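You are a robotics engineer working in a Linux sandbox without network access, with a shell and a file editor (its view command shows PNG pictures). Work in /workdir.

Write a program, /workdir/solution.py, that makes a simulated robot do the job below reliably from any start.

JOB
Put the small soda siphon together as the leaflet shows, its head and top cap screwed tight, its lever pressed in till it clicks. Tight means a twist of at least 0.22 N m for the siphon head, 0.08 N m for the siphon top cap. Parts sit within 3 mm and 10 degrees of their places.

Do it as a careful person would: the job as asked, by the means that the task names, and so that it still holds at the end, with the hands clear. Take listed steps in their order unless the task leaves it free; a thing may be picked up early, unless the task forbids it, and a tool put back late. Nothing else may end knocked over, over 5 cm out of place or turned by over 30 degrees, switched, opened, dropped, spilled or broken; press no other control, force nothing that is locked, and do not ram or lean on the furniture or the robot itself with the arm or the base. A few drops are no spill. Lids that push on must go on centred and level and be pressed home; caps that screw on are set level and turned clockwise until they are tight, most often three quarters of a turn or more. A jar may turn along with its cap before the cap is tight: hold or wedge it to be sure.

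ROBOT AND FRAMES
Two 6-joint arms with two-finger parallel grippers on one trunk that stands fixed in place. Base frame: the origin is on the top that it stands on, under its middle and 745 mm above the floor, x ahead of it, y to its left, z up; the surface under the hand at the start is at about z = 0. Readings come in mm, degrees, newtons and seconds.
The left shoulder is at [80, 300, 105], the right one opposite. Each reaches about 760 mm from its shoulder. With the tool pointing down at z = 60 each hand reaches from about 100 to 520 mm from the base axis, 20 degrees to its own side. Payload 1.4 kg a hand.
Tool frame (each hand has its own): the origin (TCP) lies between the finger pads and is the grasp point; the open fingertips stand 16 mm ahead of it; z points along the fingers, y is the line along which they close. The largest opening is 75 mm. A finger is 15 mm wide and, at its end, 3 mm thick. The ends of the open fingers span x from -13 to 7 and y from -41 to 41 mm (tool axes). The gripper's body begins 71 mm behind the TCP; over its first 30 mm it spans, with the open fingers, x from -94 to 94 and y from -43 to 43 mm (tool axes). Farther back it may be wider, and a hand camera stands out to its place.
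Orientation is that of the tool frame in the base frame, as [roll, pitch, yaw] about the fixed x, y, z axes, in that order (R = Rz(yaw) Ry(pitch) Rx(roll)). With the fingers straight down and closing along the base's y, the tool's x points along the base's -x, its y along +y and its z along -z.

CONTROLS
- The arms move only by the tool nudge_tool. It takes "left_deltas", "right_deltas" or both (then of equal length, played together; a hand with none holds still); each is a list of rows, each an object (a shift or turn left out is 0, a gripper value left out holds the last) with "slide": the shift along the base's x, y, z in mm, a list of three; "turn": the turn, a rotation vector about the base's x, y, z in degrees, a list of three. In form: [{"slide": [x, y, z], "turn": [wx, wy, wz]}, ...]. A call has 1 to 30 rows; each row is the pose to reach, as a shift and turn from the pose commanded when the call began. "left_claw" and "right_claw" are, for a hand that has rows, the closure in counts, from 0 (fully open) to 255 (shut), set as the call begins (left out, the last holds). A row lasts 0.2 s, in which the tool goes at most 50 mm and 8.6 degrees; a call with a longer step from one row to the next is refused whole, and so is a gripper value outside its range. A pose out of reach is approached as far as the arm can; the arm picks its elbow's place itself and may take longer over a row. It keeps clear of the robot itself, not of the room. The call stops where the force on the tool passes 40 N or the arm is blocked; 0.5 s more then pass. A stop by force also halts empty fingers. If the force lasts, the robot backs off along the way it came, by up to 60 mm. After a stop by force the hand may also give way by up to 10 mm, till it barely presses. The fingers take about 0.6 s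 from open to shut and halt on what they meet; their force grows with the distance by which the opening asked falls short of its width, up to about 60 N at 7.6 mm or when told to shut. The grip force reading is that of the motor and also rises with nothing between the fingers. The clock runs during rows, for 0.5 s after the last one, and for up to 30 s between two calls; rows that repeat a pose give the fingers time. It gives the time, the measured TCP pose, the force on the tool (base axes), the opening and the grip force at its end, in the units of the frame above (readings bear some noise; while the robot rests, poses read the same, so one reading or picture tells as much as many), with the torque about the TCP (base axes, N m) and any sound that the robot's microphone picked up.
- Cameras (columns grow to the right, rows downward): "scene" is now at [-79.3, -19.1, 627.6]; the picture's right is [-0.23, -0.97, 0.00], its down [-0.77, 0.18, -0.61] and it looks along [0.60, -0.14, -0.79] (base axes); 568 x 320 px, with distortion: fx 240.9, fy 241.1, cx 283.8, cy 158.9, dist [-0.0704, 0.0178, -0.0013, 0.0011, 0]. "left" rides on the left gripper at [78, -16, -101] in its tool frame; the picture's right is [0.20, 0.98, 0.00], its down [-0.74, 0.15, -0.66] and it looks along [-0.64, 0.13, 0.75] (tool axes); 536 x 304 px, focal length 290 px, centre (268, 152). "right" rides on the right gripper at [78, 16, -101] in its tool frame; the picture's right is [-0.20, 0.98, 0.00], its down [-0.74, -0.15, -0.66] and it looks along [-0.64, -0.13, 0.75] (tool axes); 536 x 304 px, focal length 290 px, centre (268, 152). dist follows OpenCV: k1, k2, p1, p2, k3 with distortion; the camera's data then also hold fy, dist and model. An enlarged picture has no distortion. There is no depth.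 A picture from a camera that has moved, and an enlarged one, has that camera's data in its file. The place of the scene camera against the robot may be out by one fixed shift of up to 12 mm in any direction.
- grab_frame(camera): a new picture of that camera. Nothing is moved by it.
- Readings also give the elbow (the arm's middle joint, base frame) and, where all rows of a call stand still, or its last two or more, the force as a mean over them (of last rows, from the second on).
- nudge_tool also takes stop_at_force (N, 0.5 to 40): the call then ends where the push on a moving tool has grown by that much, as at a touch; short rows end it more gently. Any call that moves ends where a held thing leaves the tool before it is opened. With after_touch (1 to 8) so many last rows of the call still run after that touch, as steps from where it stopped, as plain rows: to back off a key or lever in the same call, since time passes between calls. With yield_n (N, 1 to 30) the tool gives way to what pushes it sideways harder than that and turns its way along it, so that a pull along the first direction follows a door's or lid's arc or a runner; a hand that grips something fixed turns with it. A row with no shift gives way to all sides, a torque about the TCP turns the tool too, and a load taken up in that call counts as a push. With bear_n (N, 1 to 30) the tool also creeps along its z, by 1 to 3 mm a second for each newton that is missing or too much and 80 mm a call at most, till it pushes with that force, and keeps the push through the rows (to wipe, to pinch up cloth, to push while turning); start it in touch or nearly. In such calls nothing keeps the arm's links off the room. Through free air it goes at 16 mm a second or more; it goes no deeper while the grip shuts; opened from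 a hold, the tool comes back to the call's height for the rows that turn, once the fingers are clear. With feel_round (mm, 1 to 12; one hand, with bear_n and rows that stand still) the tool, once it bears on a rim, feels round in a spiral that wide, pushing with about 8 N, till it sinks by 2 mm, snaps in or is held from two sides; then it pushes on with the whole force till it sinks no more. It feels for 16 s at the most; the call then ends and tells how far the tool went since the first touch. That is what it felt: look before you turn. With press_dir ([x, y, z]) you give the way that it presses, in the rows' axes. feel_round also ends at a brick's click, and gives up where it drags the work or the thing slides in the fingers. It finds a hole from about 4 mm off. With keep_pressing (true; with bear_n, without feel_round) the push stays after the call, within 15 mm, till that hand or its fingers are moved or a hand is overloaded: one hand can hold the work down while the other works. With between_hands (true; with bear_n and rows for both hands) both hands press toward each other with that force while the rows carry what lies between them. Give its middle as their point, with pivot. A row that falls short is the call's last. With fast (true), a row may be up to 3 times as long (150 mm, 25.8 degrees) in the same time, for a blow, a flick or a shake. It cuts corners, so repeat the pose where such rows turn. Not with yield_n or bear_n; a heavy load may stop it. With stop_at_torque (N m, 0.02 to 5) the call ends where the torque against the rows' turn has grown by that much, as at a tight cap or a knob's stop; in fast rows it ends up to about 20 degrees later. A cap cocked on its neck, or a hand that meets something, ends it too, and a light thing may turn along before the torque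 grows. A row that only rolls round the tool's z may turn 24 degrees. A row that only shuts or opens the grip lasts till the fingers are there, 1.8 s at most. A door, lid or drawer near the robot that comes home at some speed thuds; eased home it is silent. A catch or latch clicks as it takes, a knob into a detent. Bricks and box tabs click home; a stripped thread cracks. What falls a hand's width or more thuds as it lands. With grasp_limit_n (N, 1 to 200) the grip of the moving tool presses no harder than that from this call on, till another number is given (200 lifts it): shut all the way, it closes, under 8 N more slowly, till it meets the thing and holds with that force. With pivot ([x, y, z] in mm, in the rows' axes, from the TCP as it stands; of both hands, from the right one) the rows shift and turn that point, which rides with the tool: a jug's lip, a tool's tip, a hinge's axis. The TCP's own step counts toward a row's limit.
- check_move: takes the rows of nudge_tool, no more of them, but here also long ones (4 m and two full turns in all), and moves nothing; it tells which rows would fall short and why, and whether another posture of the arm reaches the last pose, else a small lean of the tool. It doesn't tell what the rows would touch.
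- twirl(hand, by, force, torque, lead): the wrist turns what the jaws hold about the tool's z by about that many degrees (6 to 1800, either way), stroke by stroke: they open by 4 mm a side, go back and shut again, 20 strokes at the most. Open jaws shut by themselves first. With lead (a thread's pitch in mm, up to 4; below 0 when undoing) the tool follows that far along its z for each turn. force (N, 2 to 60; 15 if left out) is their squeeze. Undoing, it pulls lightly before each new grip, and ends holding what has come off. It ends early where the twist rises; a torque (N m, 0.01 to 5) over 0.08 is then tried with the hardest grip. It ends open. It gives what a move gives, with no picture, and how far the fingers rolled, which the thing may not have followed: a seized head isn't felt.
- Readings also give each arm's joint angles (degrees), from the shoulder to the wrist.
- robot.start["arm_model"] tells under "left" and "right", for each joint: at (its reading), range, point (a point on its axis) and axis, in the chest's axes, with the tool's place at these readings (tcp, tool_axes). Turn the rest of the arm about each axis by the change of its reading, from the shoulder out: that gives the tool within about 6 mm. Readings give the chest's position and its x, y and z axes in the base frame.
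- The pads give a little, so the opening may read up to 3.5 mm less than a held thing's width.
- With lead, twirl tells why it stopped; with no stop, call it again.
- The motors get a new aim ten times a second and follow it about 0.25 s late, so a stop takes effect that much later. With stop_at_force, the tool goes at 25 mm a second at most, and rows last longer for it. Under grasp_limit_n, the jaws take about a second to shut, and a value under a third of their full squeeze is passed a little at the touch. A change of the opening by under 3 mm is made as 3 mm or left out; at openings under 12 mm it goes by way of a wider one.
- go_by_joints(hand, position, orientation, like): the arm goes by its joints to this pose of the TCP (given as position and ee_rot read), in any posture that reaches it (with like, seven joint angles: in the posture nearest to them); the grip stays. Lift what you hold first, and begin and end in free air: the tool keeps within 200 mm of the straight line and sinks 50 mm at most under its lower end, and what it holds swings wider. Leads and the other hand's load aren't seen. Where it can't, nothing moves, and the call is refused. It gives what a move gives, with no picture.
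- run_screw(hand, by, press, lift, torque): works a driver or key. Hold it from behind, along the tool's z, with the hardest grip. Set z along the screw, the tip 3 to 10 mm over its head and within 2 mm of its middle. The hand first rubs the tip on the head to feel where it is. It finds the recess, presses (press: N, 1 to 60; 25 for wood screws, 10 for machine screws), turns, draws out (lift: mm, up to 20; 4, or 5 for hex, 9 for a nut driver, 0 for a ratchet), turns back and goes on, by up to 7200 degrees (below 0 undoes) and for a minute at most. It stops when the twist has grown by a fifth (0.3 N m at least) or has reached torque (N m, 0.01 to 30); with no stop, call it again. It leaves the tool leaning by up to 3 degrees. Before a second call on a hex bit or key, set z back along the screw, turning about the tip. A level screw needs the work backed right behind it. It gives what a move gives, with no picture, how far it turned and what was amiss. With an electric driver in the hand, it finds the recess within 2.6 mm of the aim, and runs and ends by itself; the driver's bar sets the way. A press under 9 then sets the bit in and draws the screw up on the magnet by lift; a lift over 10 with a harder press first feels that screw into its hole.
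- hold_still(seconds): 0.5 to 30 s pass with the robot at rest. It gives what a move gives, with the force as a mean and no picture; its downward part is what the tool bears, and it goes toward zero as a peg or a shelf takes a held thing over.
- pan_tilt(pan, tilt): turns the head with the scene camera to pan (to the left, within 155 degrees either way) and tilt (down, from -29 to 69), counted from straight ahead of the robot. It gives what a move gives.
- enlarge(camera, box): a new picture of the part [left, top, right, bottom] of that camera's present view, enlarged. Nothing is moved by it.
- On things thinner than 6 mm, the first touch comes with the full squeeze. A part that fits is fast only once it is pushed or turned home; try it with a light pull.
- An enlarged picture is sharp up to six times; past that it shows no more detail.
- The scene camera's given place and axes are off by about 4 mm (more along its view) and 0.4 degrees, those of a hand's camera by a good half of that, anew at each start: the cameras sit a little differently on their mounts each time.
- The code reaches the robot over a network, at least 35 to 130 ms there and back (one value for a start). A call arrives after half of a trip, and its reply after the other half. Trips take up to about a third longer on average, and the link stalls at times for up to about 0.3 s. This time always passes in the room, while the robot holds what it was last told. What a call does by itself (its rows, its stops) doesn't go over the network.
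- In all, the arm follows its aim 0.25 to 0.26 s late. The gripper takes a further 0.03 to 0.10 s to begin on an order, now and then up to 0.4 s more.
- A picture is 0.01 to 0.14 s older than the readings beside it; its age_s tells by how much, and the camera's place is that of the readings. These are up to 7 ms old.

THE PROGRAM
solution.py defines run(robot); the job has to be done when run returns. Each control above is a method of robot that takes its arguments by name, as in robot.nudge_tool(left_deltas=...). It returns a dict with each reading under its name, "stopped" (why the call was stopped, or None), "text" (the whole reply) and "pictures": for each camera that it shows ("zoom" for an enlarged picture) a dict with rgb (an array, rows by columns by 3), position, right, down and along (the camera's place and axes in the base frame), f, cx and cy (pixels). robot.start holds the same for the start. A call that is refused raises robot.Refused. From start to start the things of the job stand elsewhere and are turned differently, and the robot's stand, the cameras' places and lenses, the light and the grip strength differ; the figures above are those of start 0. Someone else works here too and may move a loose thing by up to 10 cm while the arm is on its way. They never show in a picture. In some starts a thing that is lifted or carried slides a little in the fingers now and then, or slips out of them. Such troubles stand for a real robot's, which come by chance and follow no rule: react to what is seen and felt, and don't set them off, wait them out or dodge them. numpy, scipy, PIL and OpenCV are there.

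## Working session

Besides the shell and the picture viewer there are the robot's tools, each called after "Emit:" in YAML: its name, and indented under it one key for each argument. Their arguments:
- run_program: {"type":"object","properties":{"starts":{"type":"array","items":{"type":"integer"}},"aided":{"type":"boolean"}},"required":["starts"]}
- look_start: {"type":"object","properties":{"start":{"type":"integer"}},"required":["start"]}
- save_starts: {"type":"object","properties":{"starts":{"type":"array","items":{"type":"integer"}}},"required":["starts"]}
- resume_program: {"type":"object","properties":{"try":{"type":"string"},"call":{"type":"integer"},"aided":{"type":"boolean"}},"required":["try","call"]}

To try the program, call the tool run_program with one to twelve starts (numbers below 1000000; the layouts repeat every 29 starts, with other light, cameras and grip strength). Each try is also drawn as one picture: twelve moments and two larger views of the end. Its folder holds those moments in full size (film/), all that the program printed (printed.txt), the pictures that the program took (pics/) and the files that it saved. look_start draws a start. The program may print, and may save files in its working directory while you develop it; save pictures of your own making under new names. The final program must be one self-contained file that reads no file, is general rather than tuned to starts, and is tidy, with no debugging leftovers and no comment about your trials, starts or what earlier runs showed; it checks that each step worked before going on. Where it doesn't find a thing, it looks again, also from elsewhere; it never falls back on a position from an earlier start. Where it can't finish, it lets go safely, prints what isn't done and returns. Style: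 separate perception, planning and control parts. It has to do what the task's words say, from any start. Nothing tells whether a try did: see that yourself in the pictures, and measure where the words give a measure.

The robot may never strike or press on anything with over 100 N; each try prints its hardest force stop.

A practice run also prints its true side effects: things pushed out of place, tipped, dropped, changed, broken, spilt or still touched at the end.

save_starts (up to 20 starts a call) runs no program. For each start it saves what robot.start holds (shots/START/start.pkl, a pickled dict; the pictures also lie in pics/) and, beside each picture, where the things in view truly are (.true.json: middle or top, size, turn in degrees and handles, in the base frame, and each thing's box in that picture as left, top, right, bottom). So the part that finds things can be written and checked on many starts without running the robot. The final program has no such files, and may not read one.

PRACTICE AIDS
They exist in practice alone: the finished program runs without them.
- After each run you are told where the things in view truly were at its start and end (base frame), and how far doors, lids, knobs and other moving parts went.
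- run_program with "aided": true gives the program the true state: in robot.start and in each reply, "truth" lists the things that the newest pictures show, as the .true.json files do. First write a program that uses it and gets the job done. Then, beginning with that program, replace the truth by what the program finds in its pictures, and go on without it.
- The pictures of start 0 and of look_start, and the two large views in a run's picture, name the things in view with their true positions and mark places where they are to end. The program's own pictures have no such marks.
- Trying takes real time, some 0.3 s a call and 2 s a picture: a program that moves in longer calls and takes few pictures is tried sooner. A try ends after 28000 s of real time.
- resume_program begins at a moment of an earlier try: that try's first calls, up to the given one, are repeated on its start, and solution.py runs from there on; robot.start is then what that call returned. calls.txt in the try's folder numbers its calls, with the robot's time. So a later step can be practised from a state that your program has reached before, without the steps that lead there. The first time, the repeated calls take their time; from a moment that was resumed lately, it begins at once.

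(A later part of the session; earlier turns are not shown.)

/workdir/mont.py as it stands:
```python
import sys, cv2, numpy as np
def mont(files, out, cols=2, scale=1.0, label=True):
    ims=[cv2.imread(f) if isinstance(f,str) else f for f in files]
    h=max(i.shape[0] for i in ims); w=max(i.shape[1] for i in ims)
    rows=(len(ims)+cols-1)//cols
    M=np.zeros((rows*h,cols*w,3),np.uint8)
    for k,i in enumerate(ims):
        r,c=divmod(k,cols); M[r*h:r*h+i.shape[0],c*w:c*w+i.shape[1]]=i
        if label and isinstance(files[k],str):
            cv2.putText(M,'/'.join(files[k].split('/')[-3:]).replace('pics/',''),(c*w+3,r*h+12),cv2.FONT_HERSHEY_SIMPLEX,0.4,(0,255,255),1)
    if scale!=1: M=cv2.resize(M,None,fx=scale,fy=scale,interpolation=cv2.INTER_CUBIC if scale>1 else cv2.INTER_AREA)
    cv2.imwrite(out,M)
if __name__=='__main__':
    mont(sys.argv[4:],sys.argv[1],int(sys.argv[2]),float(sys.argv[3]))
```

View /workdir/tmp/a.png

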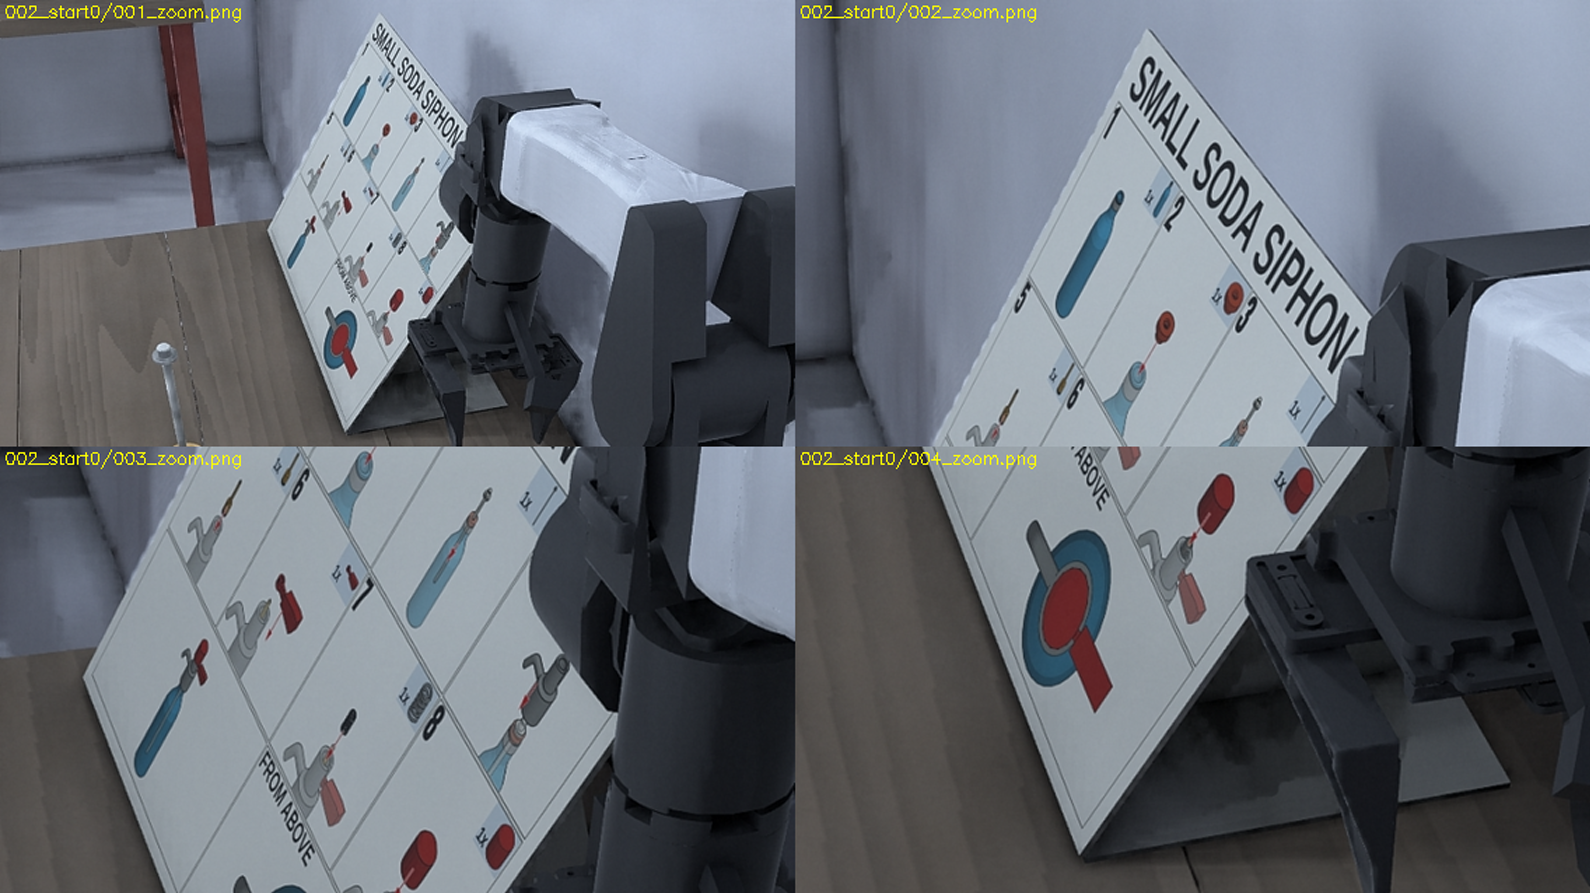

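View /workdir/tmp/b.png

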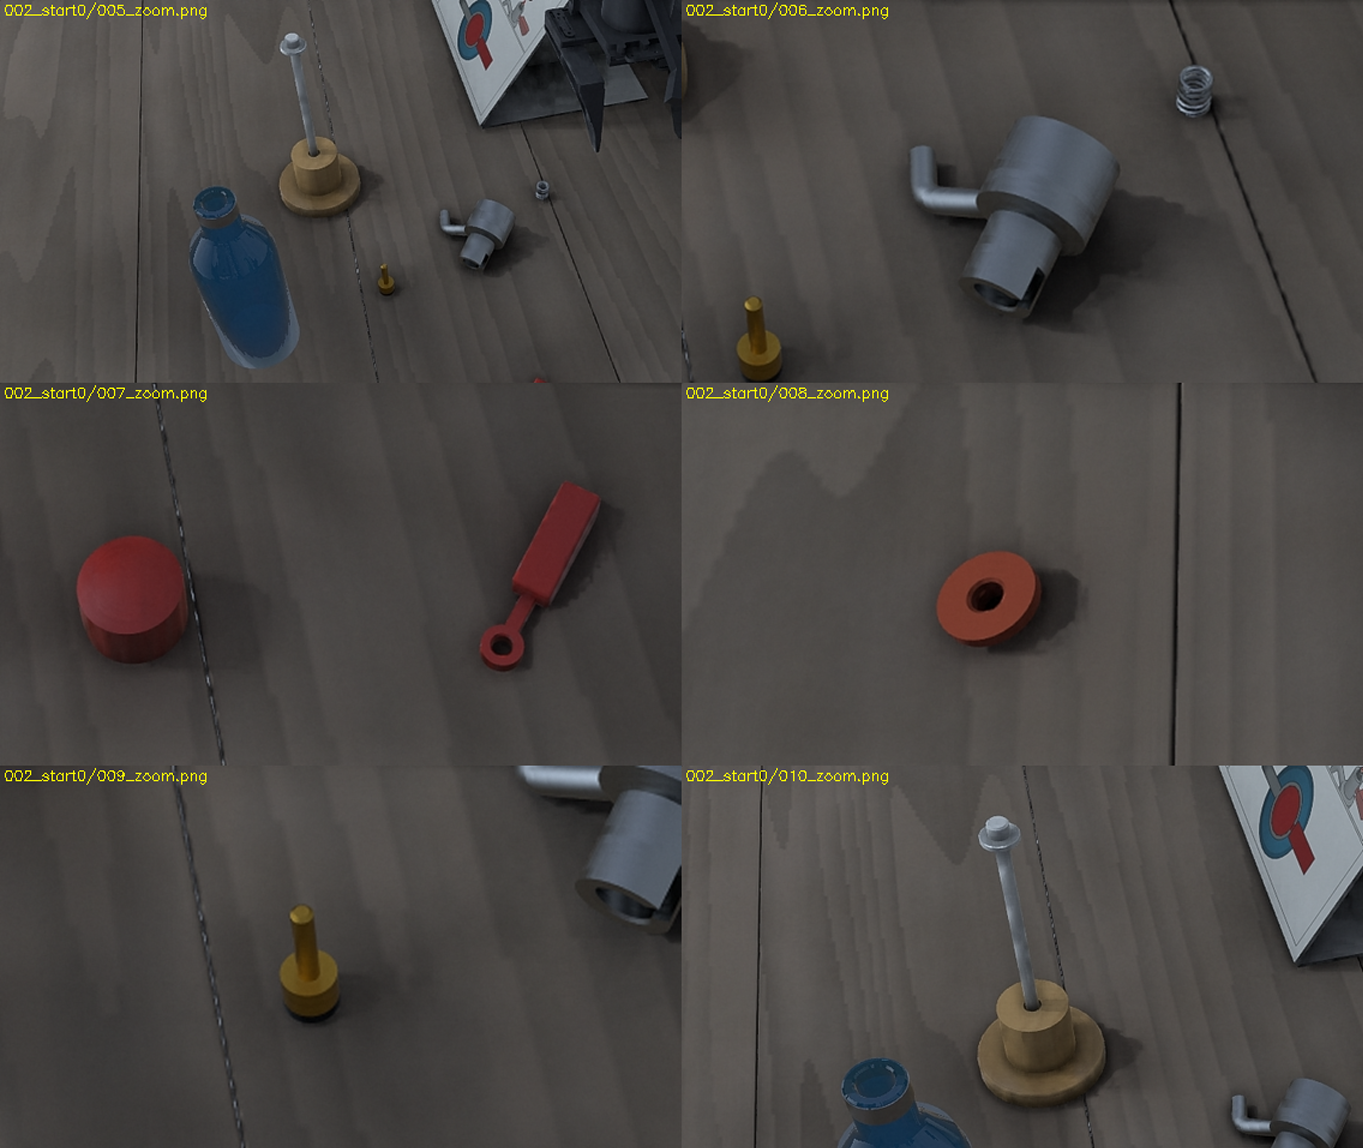

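View /workdir/tmp/c.png

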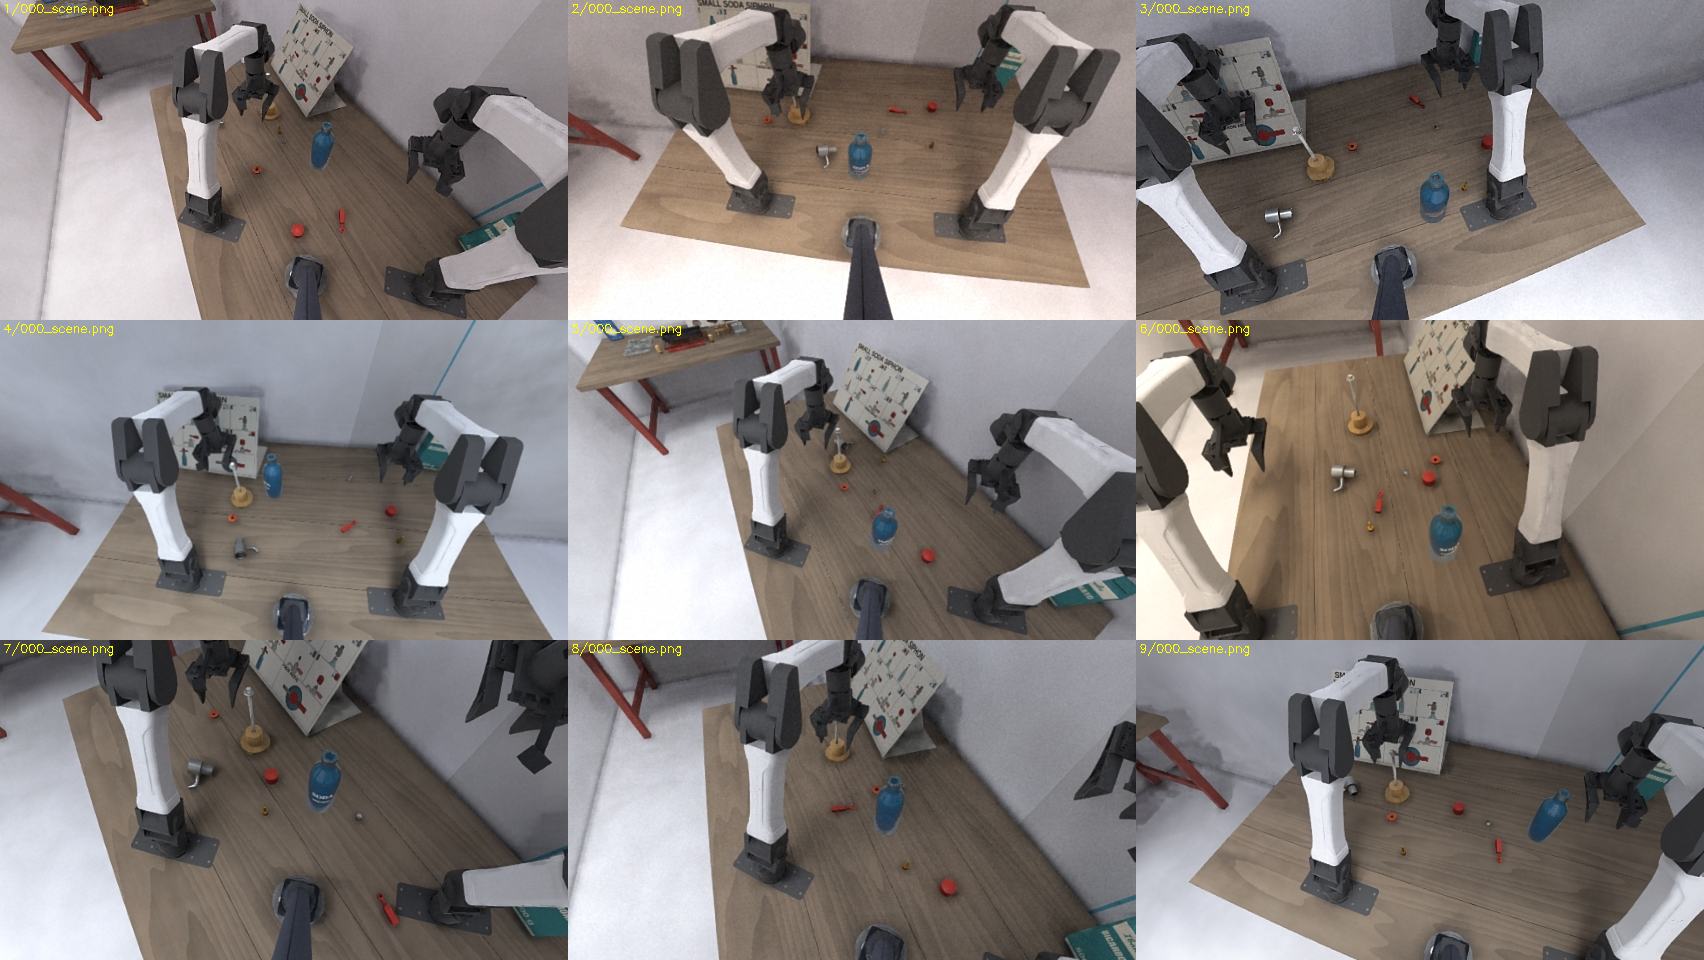

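```bash
cd /workdir; cat shots/1/pics/000_scene.true.json | head -c 1500; echo; python3 - <<'EOF'
import json, pickle, numpy as np
for s in range(20):
    T={}
    for c in ('scene','left','right'):
        d=json.load(open(f'shots/{s}/pics/000_{c}.true.json'))
        d=d if isinstance(d,list) else d.get('things',d)
        for t in d: T[t['name']]=t
    st=pickle.load(open(f'shots/{s}/start.pkl','rb'))
    p=st['pictures']['scene']
    print('---',s,'L',st['left_position'],st['left_ee_rot'],'R',st['right_position'],'cam',p['position'],round(p['f']),p['rgb'].shape,st['head pan, tilt'], 'hf',st['pictures']['left']['f'],st['pictures']['left']['rgb'].shape, st['chest position'])
    print('   '+'; '.join(f"{n.split()[-1]} {[int(x) for x in t['centre']]} y{t['yaw']:.0f} t{t.get('tilt')}" for n,t in T.items()))
EOF
```

```text
{"time_s": 0.0, "things": [{"name": "small siphon bottle", "centre": [364.0, 47.0, 93.0], "size": [66.0, 66.0, 185.0], "yaw": 119.0, "tilt": 0, "foot_top_z": [0.0, 185.0], "box": [309, 122, 335, 170]}, {"name": "neck seal", "centre": [264.0, 236.0, 6.0], "size": [28.0, 28.0, 11.0], "yaw": 165.0, "tilt": 0, "foot_top_z": [0.0, 11.0], "box": [253, 166, 261, 174]}, {"name": "dip tube", "centre": [538.0, 289.0, 100.0], "size": [22.0, 22.0, 176.0], "yaw": -151.0, "tilt": 0, "foot_top_z": [12.0, 188.0], "box": [265, 73, 271, 95]}, {"name": "valve plunger", "centre": [452.0, 220.0, 19.0], "size": [14.0, 14.0, 38.0], "yaw": 121.0, "tilt": 0, "foot_top_z": [0.0, 38.0]}, {"name": "valve spring", "centre": [410.0, 189.0, 8.0], "size": [13.0, 13.0, 15.0], "yaw": 52.0, "tilt": 0, "foot_top_z": [0.0, 15.0]}, {"name": "siphon head", "centre": [404.0, 478.0, 13.0], "size": [79.0, 40.0, 59.0], "yaw": 156.0, "tilt": 104, "foot_top_z": [-26.0, 52.0]}, {"name": "siphon lever",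 "centre": [178.0, -65.0, 7.0], "size": [67.0, 14.0, 14.0], "yaw": 13.0, "tilt": 0, "foot_top_z": [0.0, 14.0], "box": [339, 210, 345, 233]}, {"name": "siphon top cap", "centre": [109.0, 50.0, 14.0], "size": [34.0, 34.0, 28.0], "yaw": -165.0, "tilt": 0, "foot_top_z": [0.0, 28.0], "box": [292, 224, 304, 238]}, {"name": "tube stand", "centre": [538.0, 289.0, 25.0], "size": [80.0, 80.0, 50.0], "yaw": -151.0, "tilt": 0, "foot_top_z": [0.0, 50.0], "box": [260, 102, 280, 121]}, {"name": "bicarbonate box", "centre": [202.0, -442.0,
--- 0 L [396.1, 296.5, 109.4] [-179.8, -1.7, 180.0] R [397.9, -296.5, 116.8] cam [-79.3 -19.1 627.6] 241 (320, 568, 3) [-13.3, 52.3] hf 290.3 (304, 536, 3) [0.0, 0.1, 104.8]
   bottle [331, 57, 93] y171 t0; seal [259, 216, 6] y-167 t0; tube [496, -14, 100] y-170 t0; plunger [358, -58, 19] y-108 t0; spring [438, -229, 8] y137 t0; head [396, -142, 13] y-134 t104; lever [205, -148, 7] y-41 t0; cap [224, -15, 14] y165 t0; stand [496, -14, 25] y-170 t0; leaflet [755, -280, 133] y-178 t0
--- 1 L [397.5, 296.7, 120.2] [-179.8, -1.3, -179.9] R [298.6, -243.0, 124.8] cam [-84.1  25.1 624.2] 218 (320, 568, 3) [18.3, 54.8] hf 290.3 (304, 536, 3) [-0.1, 0.2, 105.1]
   bottle [364, 47, 93] y119 t0; seal [264, 236, 6] y165 t0; tube [538, 289, 100] y-151 t0; plunger [452, 220, 19] y121 t0; spring [410, 189, 8] y52 t0; head [404, 478, 13] y156 t104; lever [178, -65, 7] y13 t0; cap [109, 50, 14] y-165 t0; stand [538, 289, 25] y-151 t0; box [202, -442, 85] y-145 t0; leaflet [784, 206, 133] y-140 t0
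--- 2 L [298.8, 242.9, 123.4] [-179.9, -1.0, 180.0] R [396.8, -297.0, 119.3] cam [-88.5   8.6 615.9] 220 (320, 568, 3) [6.9, 61.0] hf 290.3 (304, 536, 3) [0.2, -0.1, 105.1]
   bottle [200, 26, 93] y-77 t0; seal [355, 370, 6] y173 t0; tube [390, 261, 100] y-54 t0; plunger [315, -205, 19] y25 t0; head [233, 130, 13] y17 t104; lever [455, -92, 7] y84 t0; cap [484, -216, 14] y53 t0; stand [390, 261, 25] y-54 t0; box [655, -470, 85] y-100 t0; leaflet [595, 448, 133] y-93 t0
--- 3 L [398.4, 296.4, 109.6] [-179.8, -1.2, -180.0] R [397.1, -296.8, 118.6] cam [-88.5 -24.8 619.5] 255 (320, 568, 3) [-19.1, 58.2] hf 290.3 (304, 536, 3) [0.1, -0.1, 105.1]
   bottle [108, -132, 93] y127 t0; seal [374, 27, 6] y121 t0; tube [330, 127, 100] y-85 t0; plunger [141, -236, 19] y-140 t0; head [199, 248, 13] y-7 t104; lever [487, -218, 7] y26 t0; cap [252, -361, 14] y-132 t0; leaflet [557, 363, 133] y-95 t0; stand [330, 127, 25] y-85 t0; box [605, -520, 85] y-100 t0
--- 4 L [398.5, 296.8, 116.6] [-179.8, -1.0, -179.9] R [396.4, -297.1, 119.1] cam [-74.8   9.  631.3] 210 (320, 568, 3) [6.1, 49.8] hf 290.3 (304, 536, 3) [-0.1, 0.0, 105.0]
   bottle [398, 102, 93] y-142 t0; seal [269, 227, 6] y7 t0; tube [354, 214, 100] y-89 t0; plunger [239, -321, 19] y56 t0; spring [490, -188, 8] y49 t0; head [170, 158, 13] y104 t104; lever [279, -166, 7] y132 t0; cap [347, -316, 14] y-4 t0; stand [354, 214, 25] y-89 t0; leaflet [568, 384, 133] y-95 t0; box [605, -520, 85] y-100 t0
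--- 5 L [397.1, 296.5, 115.5] [-179.7, -1.5, 180.0] R [299.1, -242.7, 123.8] cam [-81.5  22.9 626.2] 214 (320, 568, 3) [16.2, 53.2] hf 290.3 (304, 536, 3) [-0.0, -0.0, 105.0]
   bottle [169, 5, 93] y-61 t0; seal [322, 168, 6] y125 t0; tube [414, 214, 100] y-134 t0; head [530, 236, 13] y139 t104; lever [258, 31, 7] y170 t0; cap [156, -136, 14] y-74 t0; stand [414, 214, 25] y-134 t0; box [166, -477, 85] y-145 t0; leaflet [740, 160, 133] y-130 t0
--- 6 L [397.4, 296.8, 110.3] [-179.8, -1.3, -180.0] R [396.7, -297.2, 118.6] cam [-80.8 -16.5 625.2] 283 (320, 568, 3) [-11.8, 54.0] hf 290.3 (304, 536, 3) [0.0, -0.1, 105.1]
   bottle [151, -130, 93] y-81 t0; seal [411, -178, 6] y-106 t0; tube [599, 18, 100] y-166 t0; plunger [236, 26, 19] y125 t0; spring [386, -87, 8] y-100 t0; head [393, 83, 15] y-18 t89; lever [308, -4, 7] y167 t0; cap [348, -144, 14] y90 t0; leaflet [727, -274, 133] y179 t0; stand [599, 18, 25] y-166 t0
--- 7 L [397.9, 296.6, 121.5] [-179.7, -1.3, 180.0] R [299.8, -242.7, 294.3] cam [-91.8  17.  614.3] 286 (320, 568, 3) [14.0, 62.2] hf 290.3 (304, 536, 3) [-0.0, 0.1, 105.0]
   bottle [246, 1, 93] y-82 t0; seal [450, 348, 6] y110 t0; tube [382, 203, 100] y-102 t0; plunger [185, 119, 19] y19 t0; spring [224, -98, 8] y-52 t0; head [240, 308, 13] y0 t104; lever [33, -181, 7] y-145 t0; cap [282, 130, 14] y159 t0; stand [382, 203, 25] y-102 t0; leaflet [655, 146, 133] y-136 t0; box [95, -477, 85] y-145 t0
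--- 8 L [398.4, 297.4, 133.7] [180.0, -1.0, 179.9] R [299.2, -242.5, 292.9] cam [-86.4  34.2 625.5] 270 (320, 568, 3) [24.9, 53.8] hf 290.3 (304, 536, 3) [-0.0, -0.0, 105.1]
   bottle [295, 97, 93] y96 t0; seal [389, 161, 6] y-148 t0; tube [479, 331, 100] y-122 t1; plunger [202, 11, 19] y123 t0; spring [435, 96, 8] y-92 t0; lever [293, 222, 7] y125 t0; cap [190, -95, 14] y103 t0; stand [480, 331, 25] y-122 t0; box [166, -407, 85] y-145 t0; leaflet [746, 254, 133] y-140 t0
--- 9 L [398.1, 296.2, 148.3] [-179.7, -1.1, -180.0] R [397.3, -297.2, 118.3] cam [-79.8  27.3 630. ] 252 (320, 568, 3) [18.8, 50.6] hf 290.3 (304, 536, 3) [0.1, 0.1, 104.9]
   bottle [394, -171, 93] y25 t0; seal [308, 256, 6] y-13 t0; tube [400, 276, 100] y-121 t0; plunger [209, 181, 19] y4 t0; head [357, 441, 13] y-47 t104; lever [299, -68, 7] y11 t0; cap [402, 71, 14] y75 t0; stand [400, 276, 25] y-121 t0; leaflet [611, 387, 133] y-85 t0; box [655, -470, 85] y-100 t0
--- 10 L [397.7, 296.6, 104.4] [-179.7, -1.3, 180.0] R [397.2, -297.0, 118.4] cam [-82.4 -10.8 622.3] 222 (320, 568, 3) [-8.0, 56.1] hf 290.3 (304, 536, 3) [0.2, 0.1, 105.1]
   bottle [130, -74, 93] y-75 t0; seal [157, 166, 6] y84 t0; tube [335, 155, 100] y-76 t0; plunger [185, -246, 19] y142 t0; spring [385, -234, 8] y156 t0; head [241, 282, 13] y96 t104; lever [252, -229, 7] y139 t0; cap [432, 24, 14] y-142 t0; stand [335, 154, 25] y-76 t0; leaflet [521, 444, 133] y-86 t0; box [555, -470, 85] y-100 t0
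--- 11 L [304.5, 297.9, 138.4] [179.9, -1.5, -179.9] R [298.8, -242.6, 293.7] cam [-89.4  39.2 625. ] 265 (320, 568, 3) [29.0, 54.1] hf 290.3 (304, 536, 3) [0.1, 0.1, 105.0]
   bottle [452, 345, 93] y-132 t0; seal [284, 91, 6] y-60 t0; tube [419, 220, 100] y-134 t0; plunger [172, -33, 19] y-84 t0; spring [74, 88, 8] y-76 t0; head [339, -9, 13] y-18 t104; lever [177, 72, 7] y139 t0; cap [46, 150, 14] y135 t0; stand [419, 220, 25] y-134 t0; leaflet [684, 248, 133] y-135 t0
--- 12 L [160.4, 541.1, 127.5] [179.2, 0.1, -179.9] R [298.3, -242.8, 293.4] cam [-85.2  39.3 629.6] 255 (320, 568, 3) [27.7, 50.9] hf 290.3 (304, 536, 3) [0.0, -0.1, 105.1]
   bottle [280, 384, 93] y123 t0; seal [376, 67, 6] y14 t0; tube [537, 310, 100] y-121 t0; plunger [282, 219, 19] y159 t0; head [607, 422, 13] y-70 t104; lever [273, 68, 7] y-103 t0; cap [234, -116, 14] y80 t0; box [166, -407, 85] y-145 t0
--- 13 L [397.9, 297.5, 104.8] [179.9, -1.4, 180.0] R [297.7, -243.3, 124.0] cam [-74.3   4.1 631.3] 252 (320, 568, 3) [2.8, 49.7] hf 290.3 (304, 536, 3) [-0.1, -0.0, 104.9]
   bottle [365, -246, 93] y-51 t0; seal [491, 67, 6] y74 t0; tube [364, 227, 100] y-57 t0; plunger [404, 90, 19] y-30 t0; spring [226, 236, 8] y-55 t0; head [275, 354, 13] y107 t104; lever [501, -61, 7] y110 t0; cap [238, 44, 14] y61 t0; stand [364, 227, 25] y-57 t0; leaflet [576, 434, 133] y-95 t0; box [655, -470, 85] y-100 t0
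--- 14 L [305.9, 296.6, 124.1] [-179.7, -0.9, 179.9] R [299.0, -241.3, 124.2] cam [-80.6   8.1 623.9] 282 (320, 568, 3) [5.8, 54.9] hf 290.3 (304, 536, 3) [0.2, 0.1, 105.0]
   bottle [417, 292, 93] y-160 t0; seal [333, 125, 6] y-100 t0; tube [493, 188, 100] y-133 t0; plunger [181, 175, 19] y179 t0; spring [86, 134, 8] y27 t0; head [214, 116, 13] y-120 t104; lever [238, -293, 7] y-36 t0; cap [267, 14, 14] y83 t0; stand [492, 188, 25] y-133 t0; box [131, -513, 85] y-145 t0; leaflet [717, 110, 133] y-134 t0
--- 15 L [397.7, 297.1, 109.9] [-180.0, -1.3, -179.9] R [397.0, -297.0, 118.1] cam [-78.6 -13.7 627.3] 236 (320, 568, 3) [-9.6, 52.5] hf 290.3 (304, 536, 3) [0.2, 0.0, 105.1]
   bottle [478, -17, 93] y-20 t0; seal [219, 100, 6] y-179 t0; tube [407, 160, 100] y-113 t0; plunger [174, -135, 19] y61 t0; head [132, 83, 15] y166 t89; lever [349, -91, 7] y28 t0; cap [517, -291, 14] y-64 t0; stand [407, 160, 25] y-113 t0; leaflet [599, 345, 133] y-90 t0; box [655, -570, 85] y-100 t0
--- 16 L [396.9, 296.3, 131.5] [-179.7, -1.6, 179.9] R [300.3, -243.1, 123.0] cam [-98.4  47.3 621.5] 234 (320, 568, 3) [37.5, 56.7] hf 290.3 (304, 536, 3) [0.0, -0.0, 105.0]
   bottle [323, 197, 93] y-128 t0; seal [272, 43, 6] y24 t0; tube [498, 232, 100] y-124 t0; plunger [134, -66, 19] y-100 t0; spring [205, -34, 8] y-68 t0; head [387, 112, 13] y-23 t104; lever [330, -3, 7] y-93 t0; cap [175, 212, 14] y-61 t0; stand [498, 231, 25] y-124 t0; box [202, -442, 85] y-145 t0; leaflet [757, 158, 133] y-138 t0
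--- 17 L [397.1, 296.4, 103.2] [-179.7, -1.4, -180.0] R [299.1, -242.5, 124.0] cam [-86.    8.4 618.1] 271 (320, 568, 3) [6.5, 59.1] hf 290.3 (304, 536, 3) [0.1, 0.0, 105.0]
   bottle [227, -68, 93] y108 t0; seal [145, 149, 6] y93 t0; tube [511, 276, 100] y-117 t2; plunger [442, 171, 19] y-73 t0; spring [417, 216, 8] y-77 t0; head [427, 51, 13] y-64 t104; lever [304, -175, 7] y153 t0; cap [69, -141, 14] y-30 t0; stand [509, 277, 25] y-117 t0; box [202, -442, 85] y-145 t0; leaflet [772, 198, 133] y-142 t0
--- 18 L [396.8, 296.5, 119.9] [-179.8, -1.1, -180.0] R [299.0, -243.5, 124.5] cam [-79.5  18.2 627.1] 232 (320, 568, 3) [12.8, 52.6] hf 290.3 (304, 536, 3) [0.1, 0.0, 105.1]
   bottle [465, 88, 93] y34 t0; seal [588, 380, 6] y-28 t0; tube [398, 282, 100] y-166 t0; plunger [284, 205, 19] y76 t0; head [483, 372, 13] y-150 t104; lever [335, -14, 7] y155 t0; cap [211, -63, 14] y-5 t0; stand [398, 282, 25] y-166 t0; box [237, -407, 85] y-145 t0; leaflet [792, 239, 133] y-136 t0
--- 19 L [399.5, 297.3, 128.0] [-179.9, -0.1, -180.0] R [299.2, -243.0, 293.3] cam [-85.2  16.1 620.3] 246 (320, 568, 3) [12.2, 57.5] hf 290.3 (304, 536, 3) [0.2, 0.0, 104.8]
   bottle [412, 40, 93] y-171 t0; seal [288, 285, 6] y-92 t0; tube [433, 312, 100] y-159 t1; plunger [47, 129, 19] y-36 t0; head [538, 408, 13] y-111 t104; lever [255, 227, 7] y-85 t0; cap [325, -51, 14] y160 t0; stand [434, 313, 25] y-159 t0; box [166, -407, 85] y-145 t0; leaflet [719, 250, 133] y-133 t0
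```

```bash
cd /workdir; python3 - <<'EOF'
import pickle, numpy as np
from scipy.spatial.transform import Rotation as Rot
np.set_printoptions(precision=2,suppress=True,linewidth=200)
for s in (0,1,7,12):
  st=pickle.load(open(f'shots/{s}/start.pkl','rb'))
  for side in ('left','right'):
    m=st['arm_model'][side]
    P=np.array(m['point']);A=np.array(m['axis']);q=np.array(m['at'])
    tcp=np.array(m['tcp']);R=np.array(m['tool_axes']).T
    # go to zero
    for j in range(6,-1,-1):
        if j==2: continue
        a=A[j]/np.linalg.norm(A[j]);dq=(90 if j==5 else 0)-q[j]
        Q=Rot.from_rotvec(a*np.radians(dq)).as_matrix()
        for k in range(j+1,7):
            P[k]=P[j]+Q@(P[k]-P[j]);A[k]=Q@A[k]
        tcp=P[j]+Q@(tcp-P[j]);R=Q@R
    print(s,side,q); print(P.ravel(),tcp); print(A.ravel()); print(R.ravel()*100)
    p=st['pictures'][side]
    Rt=Rot.from_euler('xyz',st[side+'_ee_rot'],degrees=True).as_matrix()
    print(' cam',Rt.T@(p['position']-np.array(st[side+'_position'])),(Rt.T@np.array([p['right'],p['down'],p['along']]).T).T.ravel()*100)
EOF
python3 mont.py tmp/c.png 3 1 shots/{10,11,12,13,14,15,16,17,18}/pics/000_scene.png
```

```text
0 left [ 0.43 25.79  0.   76.7  79.18 89.76  0.41]
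[ 60.   300.   -40.9   80.   299.95   0.    80.   299.95   0.    80.04 300.01 264.02  20.05 300.   508.94 -19.52 299.98 582.92  20.07 300.03 618.19] [ 64.06 300.03 749.23]
[ 0.  0. -1. -0.  1.  0.  0.  0.  0. -0.  1.  0. -0.  1.  0. -1. -0.  0. -0.  0. -1.]
[100.    -0.01   0.01   0.01 100.    -0.    -0.01   0.   100.  ]
 cam [  78.93  -16.35 -101.05] [ 20.42  97.89   0.04 -73.87  15.43 -65.61 -64.25  13.36  75.46]
0 right [ 0.37 26.62  0.   73.83 81.51 89.66  0.36]
[  60.   -300.    -40.9    80.   -299.93    0.     80.   -299.93    0.     80.02 -300.    263.99   19.99 -299.94  508.97  -19.57 -299.98  582.96   19.95 -300.02  618.34] [  63.99 -299.96  749.32]
[ 0.  0.  1. -0.  1.  0.  0.  0.  0. -0.  1.  0. -0.  1. -0.  1.  0. -0.  0. -0.  1.]
[100.    -0.01   0.02   0.01 100.    -0.    -0.02   0.   100.  ]
 cam [  78.29   17.53 -101.44] [-20.09  97.96  -0.05 -73.93 -15.19 -65.62 -64.29 -13.15  75.46]
1 left [ 0.38 25.91  0.   73.98 81.36 89.8   0.49]
[ 60.   300.   -40.9   80.   299.93  -0.    80.   299.93  -0.    80.03 300.01 264.05  20.06 300.   509.   -19.46 299.95 583.06  20.08 300.   618.33] [ 64.13 300.02 749.32]
[ 0.  0. -1.  0.  1.  0.  0.  0.  0.  0.  1. -0.  0.  1. -0. -1.  0.  0. -0.  0. -1.]
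[100.     0.01   0.03  -0.01 100.    -0.01  -0.03   0.   100.  ]
 cam [  77.44  -16.22 -101.01] [ 20.49  97.88   0.01 -73.78  15.46 -65.7  -64.31  13.45  75.39]
1 right [11.25  4.99  0.   99.76 76.91 89.77 11.25]
[  60.   -300.    -40.9    79.98 -300.      0.     79.98 -300.      0.     79.97 -299.97  264.     19.9  -299.99  509.03  -19.58 -299.97  583.01   19.97 -300.    618.37] [  63.97 -299.97  749.31]
[ 0.  0.  1. -0.  1.  0.  0.  0.  0. -0.  1.  0. -0.  1. -0.  1.  0. -0.  0. -0.  1.]
[100.     0.     0.01   0.   100.    -0.01  -0.01   0.01 100.  ]
 cam [  78.74   14.92 -101.23] [-20.12  97.96   0.01 -73.86 -15.15 -65.68 -64.33 -13.22  75.41]
7 left [ 0.42 26.    0.   73.54 81.74 89.71  0.4 ]
[ 60.   300.   -40.9   80.   299.95   0.    80.   299.95   0.    79.97 299.99 264.    19.93 300.03 509.05 -19.54 300.   583.09  19.98 299.99 618.38] [ 63.96 300.02 749.4 ]
[ 0.  0. -1. -0.  1.  0.  0.  0.  0. -0.  1.  0. -0.  1.  0. -1. -0. -0.  0.  0. -1.]
[100.    -0.    -0.01   0.   100.    -0.01   0.01   0.01 100.  ]
 cam [  78.82  -16.93 -101.45] [ 20.51  97.87   0.04 -73.77  15.49 -65.71 -64.32  13.45  75.38]
7 right [10.05 -9.91  0.   74.21 87.08 87.76 10.55]
[  60.   -300.    -40.9    80.01 -299.99   -0.     80.01 -299.99   -0.     79.96 -299.95  264.05   19.99 -299.97  509.08  -19.49 -300.    583.03   19.99 -300.06  618.36] [  63.97 -300.02  749.32]
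[ 0.  0.  1. -0.  1.  0.  0.  0.  0. -0.  1. -0. -0.  1. -0.  1.  0.  0. -0. -0.  1.]
[100.    -0.02  -0.01   0.01 100.    -0.01   0.01   0.01 100.  ]
 cam [  78.15   17.82 -101.32] [-20.05  97.97  -0.02 -73.88 -15.13 -65.67 -64.33 -13.14  75.42]
12 left [-58.91   1.29   0.   102.74  75.24  90.28 -58.79]
[ 60.   300.   -40.9   79.96 300.01  -0.    79.96 300.01  -0.    79.99 299.99 264.07  20.   299.91 509.09 -19.52 300.01 583.1   20.02 299.98 618.4 ] [ 64.02 300.02 749.41]
[ 0.  0. -1. -0.  1.  0.  0.  0.  0. -0.  1.  0. -0.  1. -0. -1. -0. -0.  0. -0. -1.]
[100.    -0.    -0.01  -0.   100.     0.     0.    -0.   100.  ]
 cam [  78.06  -16.66 -100.78] [ 20.26  97.93   0.09 -73.95  15.35 -65.54 -64.2   13.2   75.52]
12 right [10.05 -9.9   0.   74.19 87.47 87.71 10.52]
[  60.   -300.    -40.9    80.01 -299.99   -0.     80.01 -299.99   -0.     80.01 -299.97  264.03   20.08 -299.96  509.08  -19.37 -300.03  583.05   20.16 -299.96  618.38] [  64.15 -299.94  749.38]
[ 0.  0.  1.  0.  1.  0.  0.  0.  0.  0.  1.  0.  0.  1. -0.  1.  0. -0.  0.  0.  1.]
[100.    -0.01   0.02   0.   100.01   0.01  -0.02  -0.01 100.  ]
 cam [  78.76   16.43 -102.16] [-20.42  97.9    0.11 -73.99 -15.36 -65.49 -64.1  -13.45  75.56]
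```

View /workdir/tmp/c.png

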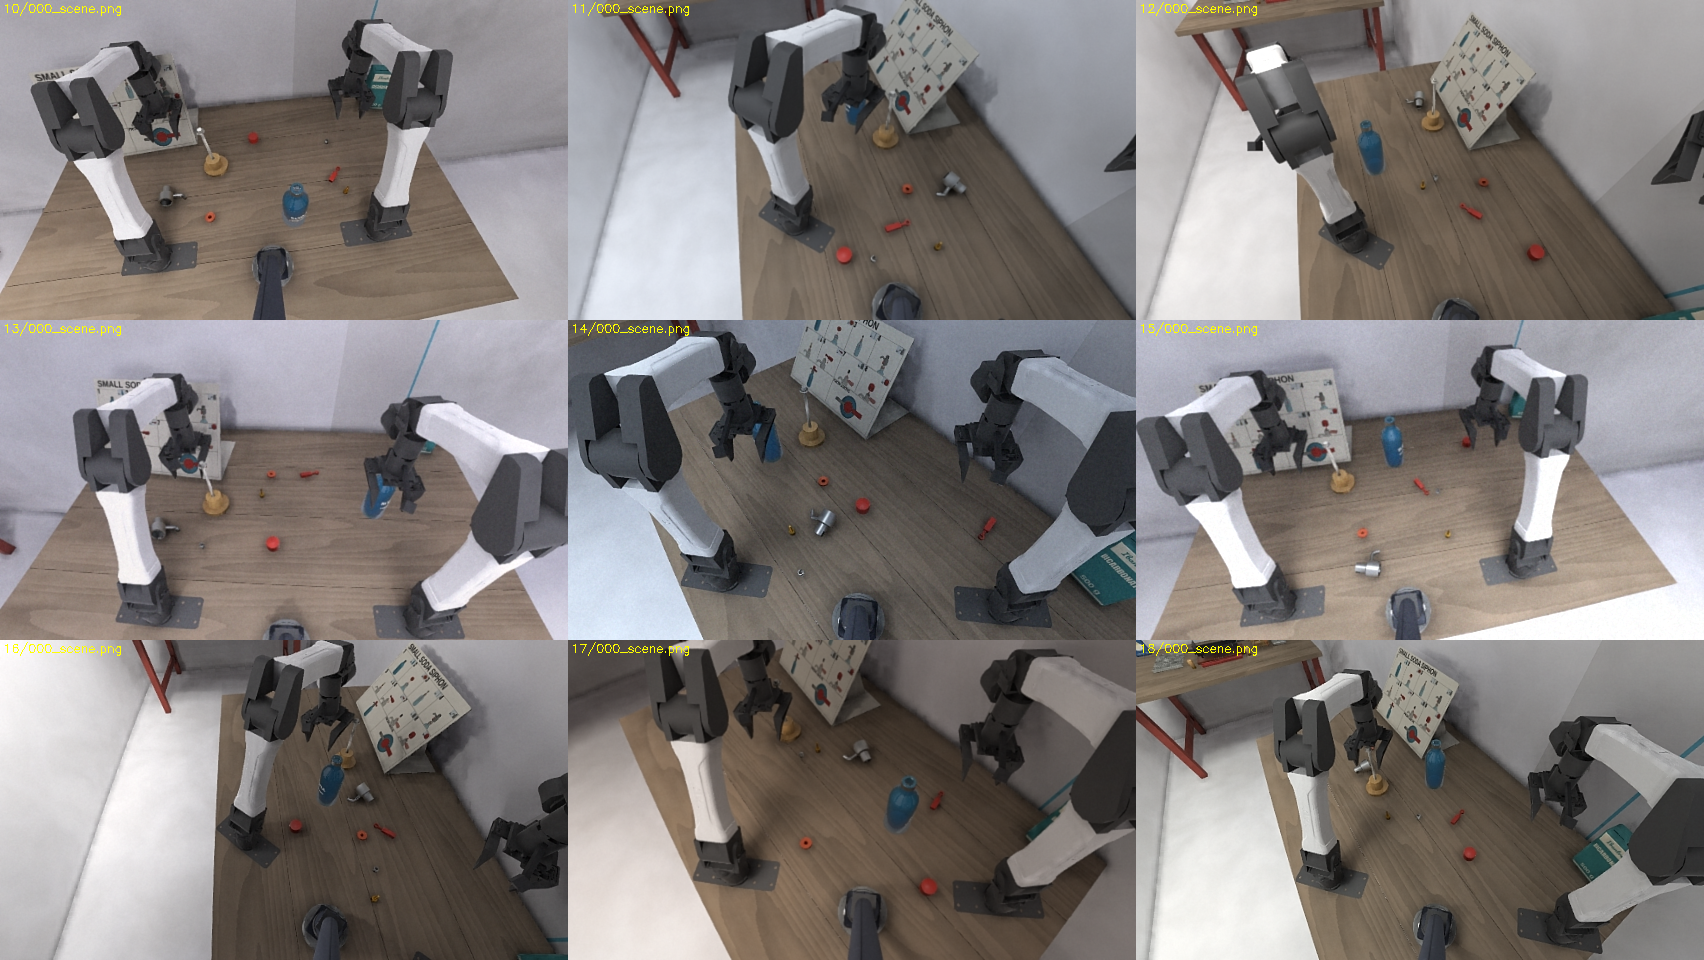

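```bash
mkdir -p /workdir/src; cd /workdir; cat > src/a_geom.py <<'EOF'
import math
import time

import cv2
import numpy as np
from scipy import ndimage
from scipy.spatial.transform import Rotation

# =====================================================================================
# Geometry: poses are 4 x 4 matrices, lengths are millimetres, angles are degrees
# =====================================================================================

SIDES = ('left', 'right')
EX, EY, EZ = np.eye(3)


def other(side):
    return 'right' if side == 'left' else 'left'


def unit(v):
    v = np.asarray(v, float)
    return v / max(np.linalg.norm(v), 1e-12)


def norm(v):
    return float(np.linalg.norm(v))


def wrap(angle):
    return (angle + 180.0) % 360.0 - 180.0


def cross(a, b):
    return np.array([a[1] * b[2] - a[2] * b[1], a[2] * b[0] - a[0] * b[2], a[0] * b[1] - a[1] * b[0]])


def rot(vector):
    """The rotation matrix of a rotation vector."""
    return cv2.Rodrigues(np.radians(np.asarray(vector, float)))[0]


def rotvec(matrix):
    return Rotation.from_matrix(matrix[:3, :3]).as_rotvec(degrees=True)


def rot_x(angle):
    c, s = math.cos(math.radians(angle)), math.sin(math.radians(angle))
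    return np.array([[1, 0, 0], [0, c, -s], [0, s, c]])


def rot_y(angle):
    c, s = math.cos(math.radians(angle)), math.sin(math.radians(angle))
    return np.array([[c, 0, s], [0, 1, 0], [-s, 0, c]])


def rot_z(angle):
    c, s = math.cos(math.radians(angle)), math.sin(math.radians(angle))
    return np.array([[c, -s, 0], [s, c, 0], [0, 0, 1]])


def pose(position=(0, 0, 0), rotation=None):
    T = np.eye(4)
    T[:3, 3] = position
    if rotation is not None:
        T[:3, :3] = rotation
    return T


def inv(T):
    return pose(-T[:3, :3].T @ T[:3, 3], T[:3, :3].T)


def apply(T, points):
    return np.asarray(points, float) @ T[:3, :3].T + T[:3, 3]


def shifted(T, by):
    return pose(T[:3, 3] + by, T[:3, :3])


def turned(T, rotation, about):
    """T turned by a rotation matrix about a point."""
    return pose(about + rotation @ (T[:3, 3] - about), rotation @ T[:3, :3])


def angle_between(a, b):
    return math.degrees(math.atan2(norm(cross(a, b)), float(np.dot(a, b))))


def align(a, b):
    """The smallest rotation that takes direction a to direction b."""
    axis = cross(unit(a), unit(b))
    if norm(axis) < 1e-9:
        if np.dot(a, b) > 0:
            return np.eye(3)
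        axis = cross(a, EX if abs(unit(a)[0]) < 0.9 else EY)
    return rot(unit(axis) * angle_between(a, b))


def heading(v):
    return math.degrees(math.atan2(v[1], v[0]))


def direction(angle):
    return np.array([math.cos(math.radians(angle)), math.sin(math.radians(angle)), 0.0])


def gap(A, B):
    """Distance and angle between two poses."""
    cosine = (np.trace(A[:3, :3].T @ B[:3, :3]) - 1) / 2
    return norm(A[:3, 3] - B[:3, 3]), math.degrees(math.acos(min(1.0, max(-1.0, cosine))))


def blend(A, B, t):
    turn = rotvec(B[:3, :3] @ A[:3, :3].T)
    return pose(A[:3, 3] + t * (B[:3, 3] - A[:3, 3]), rot(turn * t) @ A[:3, :3])


def hand_rotation(yaw, lean):
    """Fingers that close level and lean from straight down toward the heading yaw."""
    return rot_z(yaw) @ rot_y(180.0 - lean)


# =====================================================================================
# Kinematics: joints are (swing, shoulder, elbow, wrist pitch, wrist yaw, roll)
# =====================================================================================

ARM_BASE = {'left': np.array([60.0, 300.0, 105.0]), 'right': np.array([60.0, -300.0, 105.0])}
SHOULDER_OUT, UPPER_ARM, WRIST_LINK = 20.0, 264.0, 74.0
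FOREARM, FOREARM_BEND = math.hypot(60, 245), math.degrees(math.atan2(60, 245))
WRIST_TO_TCP = np.array([44.0, 0.0, 166.3])
JOINT_LOW = np.array([-148.0, -88.0, 2.0, -88.0, -88.0, -118.0])
JOINT_HIGH = np.array([148.0, 118.0, 175.0, 88.0, 88.0, 118.0])


def joint_frames(side, q):
    """Frames at the shoulder, the elbow, the wrist's pitch joint, the wrist's middle and the TCP."""
    swing = rot_z(q[0])
    shoulder = pose(ARM_BASE[side] + swing[:, 0] * SHOULDER_OUT, swing @ rot_y(q[1]))
    elbow = pose(apply(shoulder, (0, 0, UPPER_ARM)), swing @ rot_y(q[1] + q[2]))
    pitch = pose(apply(elbow, (-60, 0, 245)), swing @ rot_y(q[1] + q[2] + q[3]))
    wrist = pose(apply(pitch, (0, 0, WRIST_LINK)), pitch[:3, :3] @ rot_x(q[4]))
    tool = wrist[:3, :3] @ rot_z(q[5])
    return shoulder, elbow, pitch, wrist, pose(wrist[:3, 3] + tool @ WRIST_TO_TCP, tool)


def forward(side, q):
    return joint_frames(side, q)[-1]


def inverse(side, T):
    """The joint angles that reach a TCP pose, whatever their limits; None where the arm is too short."""
    w = T[:3, 3] - T[:3, :3] @ WRIST_TO_TCP - ARM_BASE[side]
    swing = heading(w)
    R = rot_z(-swing) @ T[:3, :3]
    yaw = math.degrees(math.asin(max(-1.0, min(1.0, -R[1, 2]))))
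    pitch = math.degrees(math.atan2(R[0, 2], R[2, 2]))
    pitch += 360.0 if pitch < -60 else 0.0
    roll = math.degrees(math.atan2(R[1, 0], R[1, 1]))
    out = math.hypot(w[0], w[1]) - SHOULDER_OUT - WRIST_LINK * math.sin(math.radians(pitch))
    up = w[2] - WRIST_LINK * math.cos(math.radians(pitch))
    cosine = (out * out + up * up - UPPER_ARM ** 2 - FOREARM ** 2) / (2 * UPPER_ARM * FOREARM)
    if abs(cosine) > 1:
        return None
    bend = math.acos(cosine)
    shoulder = math.degrees(math.atan2(out, up) - math.atan2(FOREARM * math.sin(bend), UPPER_ARM + FOREARM * cosine))
    elbow = math.degrees(bend) + FOREARM_BEND
    return np.array([swing, shoulder, elbow, pitch - shoulder - elbow, yaw, roll])


def joint_margin(q):
    """How far the nearest joint is from its limit, or the elbow from a straight arm."""
    if q is None:
        return -180.0
    return float(min(np.min(q - JOINT_LOW), np.min(JOINT_HIGH - q), q[2] - FOREARM_BEND - 12.0))


def read_joints(side, reply):
    j = reply[side + '_joint angles']
    s = -1.0 if side == 'left' else 1.0
    return np.array([s * j[0], j[1], j[3], j[4], s * (j[5] - 90.0), s * j[6]])


def read_pose(side, reply):
    return pose(reply[side + '_position'], Rotation.from_euler('xyz', reply[side + '_ee_rot'], degrees=True).as_matrix())
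EOF
cat > t1.py <<'EOF'
exec(open('src/a_geom.py').read())
import pickle
np.set_printoptions(precision=1,suppress=True,linewidth=200)
for s in (0,7,12):
  st=pickle.load(open(f'shots/{s}/start.pkl','rb'))
  for side in SIDES:
    q=read_joints(side,st);T=read_pose(side,st)
    print(q,inverse(side,T),gap(forward(side,q),T))
# min/max lean for radial grasps
for z in (10,30,110,185,220,260,300,380):
    row=[]
    for r in (120,160,200,250,300,350,400,450,500,550,600,650):
        ok=[l for l in range(-60,121,2) if joint_margin(inverse('left',pose((60+r,300,z),hand_rotation(0,l))))>4]
        row.append(f"{r}:{min(ok)}..{max(ok)}" if ok else f"{r}:-")
    print(z,' '.join(row))
EOF
python3 t1.py
```

```text
[-0.4 25.8 76.7 79.2  0.2 -0.4] [-0.4 25.8 76.6 79.2  0.2 -0.4] (0.3071884557682461, 0.01194959714696572)
[ 0.4 26.6 73.8 81.5 -0.3  0.4] [ 0.4 26.7 73.8 81.5 -0.3  0.4] (0.374876535622619, 0.09884684615266878)
[-0.4 26.  73.5 81.7  0.3 -0.4] [-0.4 26.  73.5 81.7  0.3 -0.4] (0.41409282374338846, 0.09829313762486563)
[10.1 -9.9 74.2 87.1 -2.2 10.6] [10.1 -9.9 74.2 87.1 -2.2 10.6] (0.25937704327609856, 0.046315002209086124)
[ 58.9   1.3 102.7  75.2  -0.3  58.8] [ 58.9   1.3 102.8  75.3  -0.3  58.8] (0.48673088810239484, 0.07014608125165692)
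[10.  -9.9 74.2 87.5 -2.3 10.5] [10.1 -9.9 74.3 87.4 -2.2 10.6] (0.31309185018380153, 0.03570942580985894)
10 120:-60..40 160:-52..46 200:-44..48 250:-34..52 300:-26..62 350:-18..76 400:-10..78 450:-2..82 500:10..86 550:20..90 600:32..96 650:44..104
30 120:-56..42 160:-46..52 200:-38..52 250:-30..56 300:-22..64 350:-16..78 400:-8..82 450:0..84 500:10..88 550:22..92 600:34..98 650:44..104
110 120:-16..52 160:-16..60 200:-16..70 250:-12..76 300:-8..80 350:-2..88 400:2..94 450:10..94 500:20..98 550:30..100 600:40..106 650:52..112
185 120:20..58 160:12..70 200:8..80 250:6..94 300:8..96 350:10..106 400:16..104 450:20..104 500:30..106 550:40..110 600:48..114 650:60..118
220 120:30..58 160:22..78 200:18..86 250:16..102 300:16..104 350:18..112 400:22..110 450:26..110 500:34..112 550:44..114 600:54..118 650:64..120
260 120:40..58 160:32..82 200:28..94 250:24..112 300:24..114 350:26..118 400:28..116 450:34..116 500:42..116 550:50..118 600:60..120 650:68..120
300 120:48..58 160:42..82 200:36..102 250:34..120 300:32..120 350:34..120 400:36..120 450:42..120 500:48..120 550:56..120 600:66..120 650:74..120
380 120:- 160:56..82 200:52..120 250:50..120 300:48..120 350:48..120 400:52..120 450:58..120 500:64..120 550:70..120 600:78..120 650:88..120
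```

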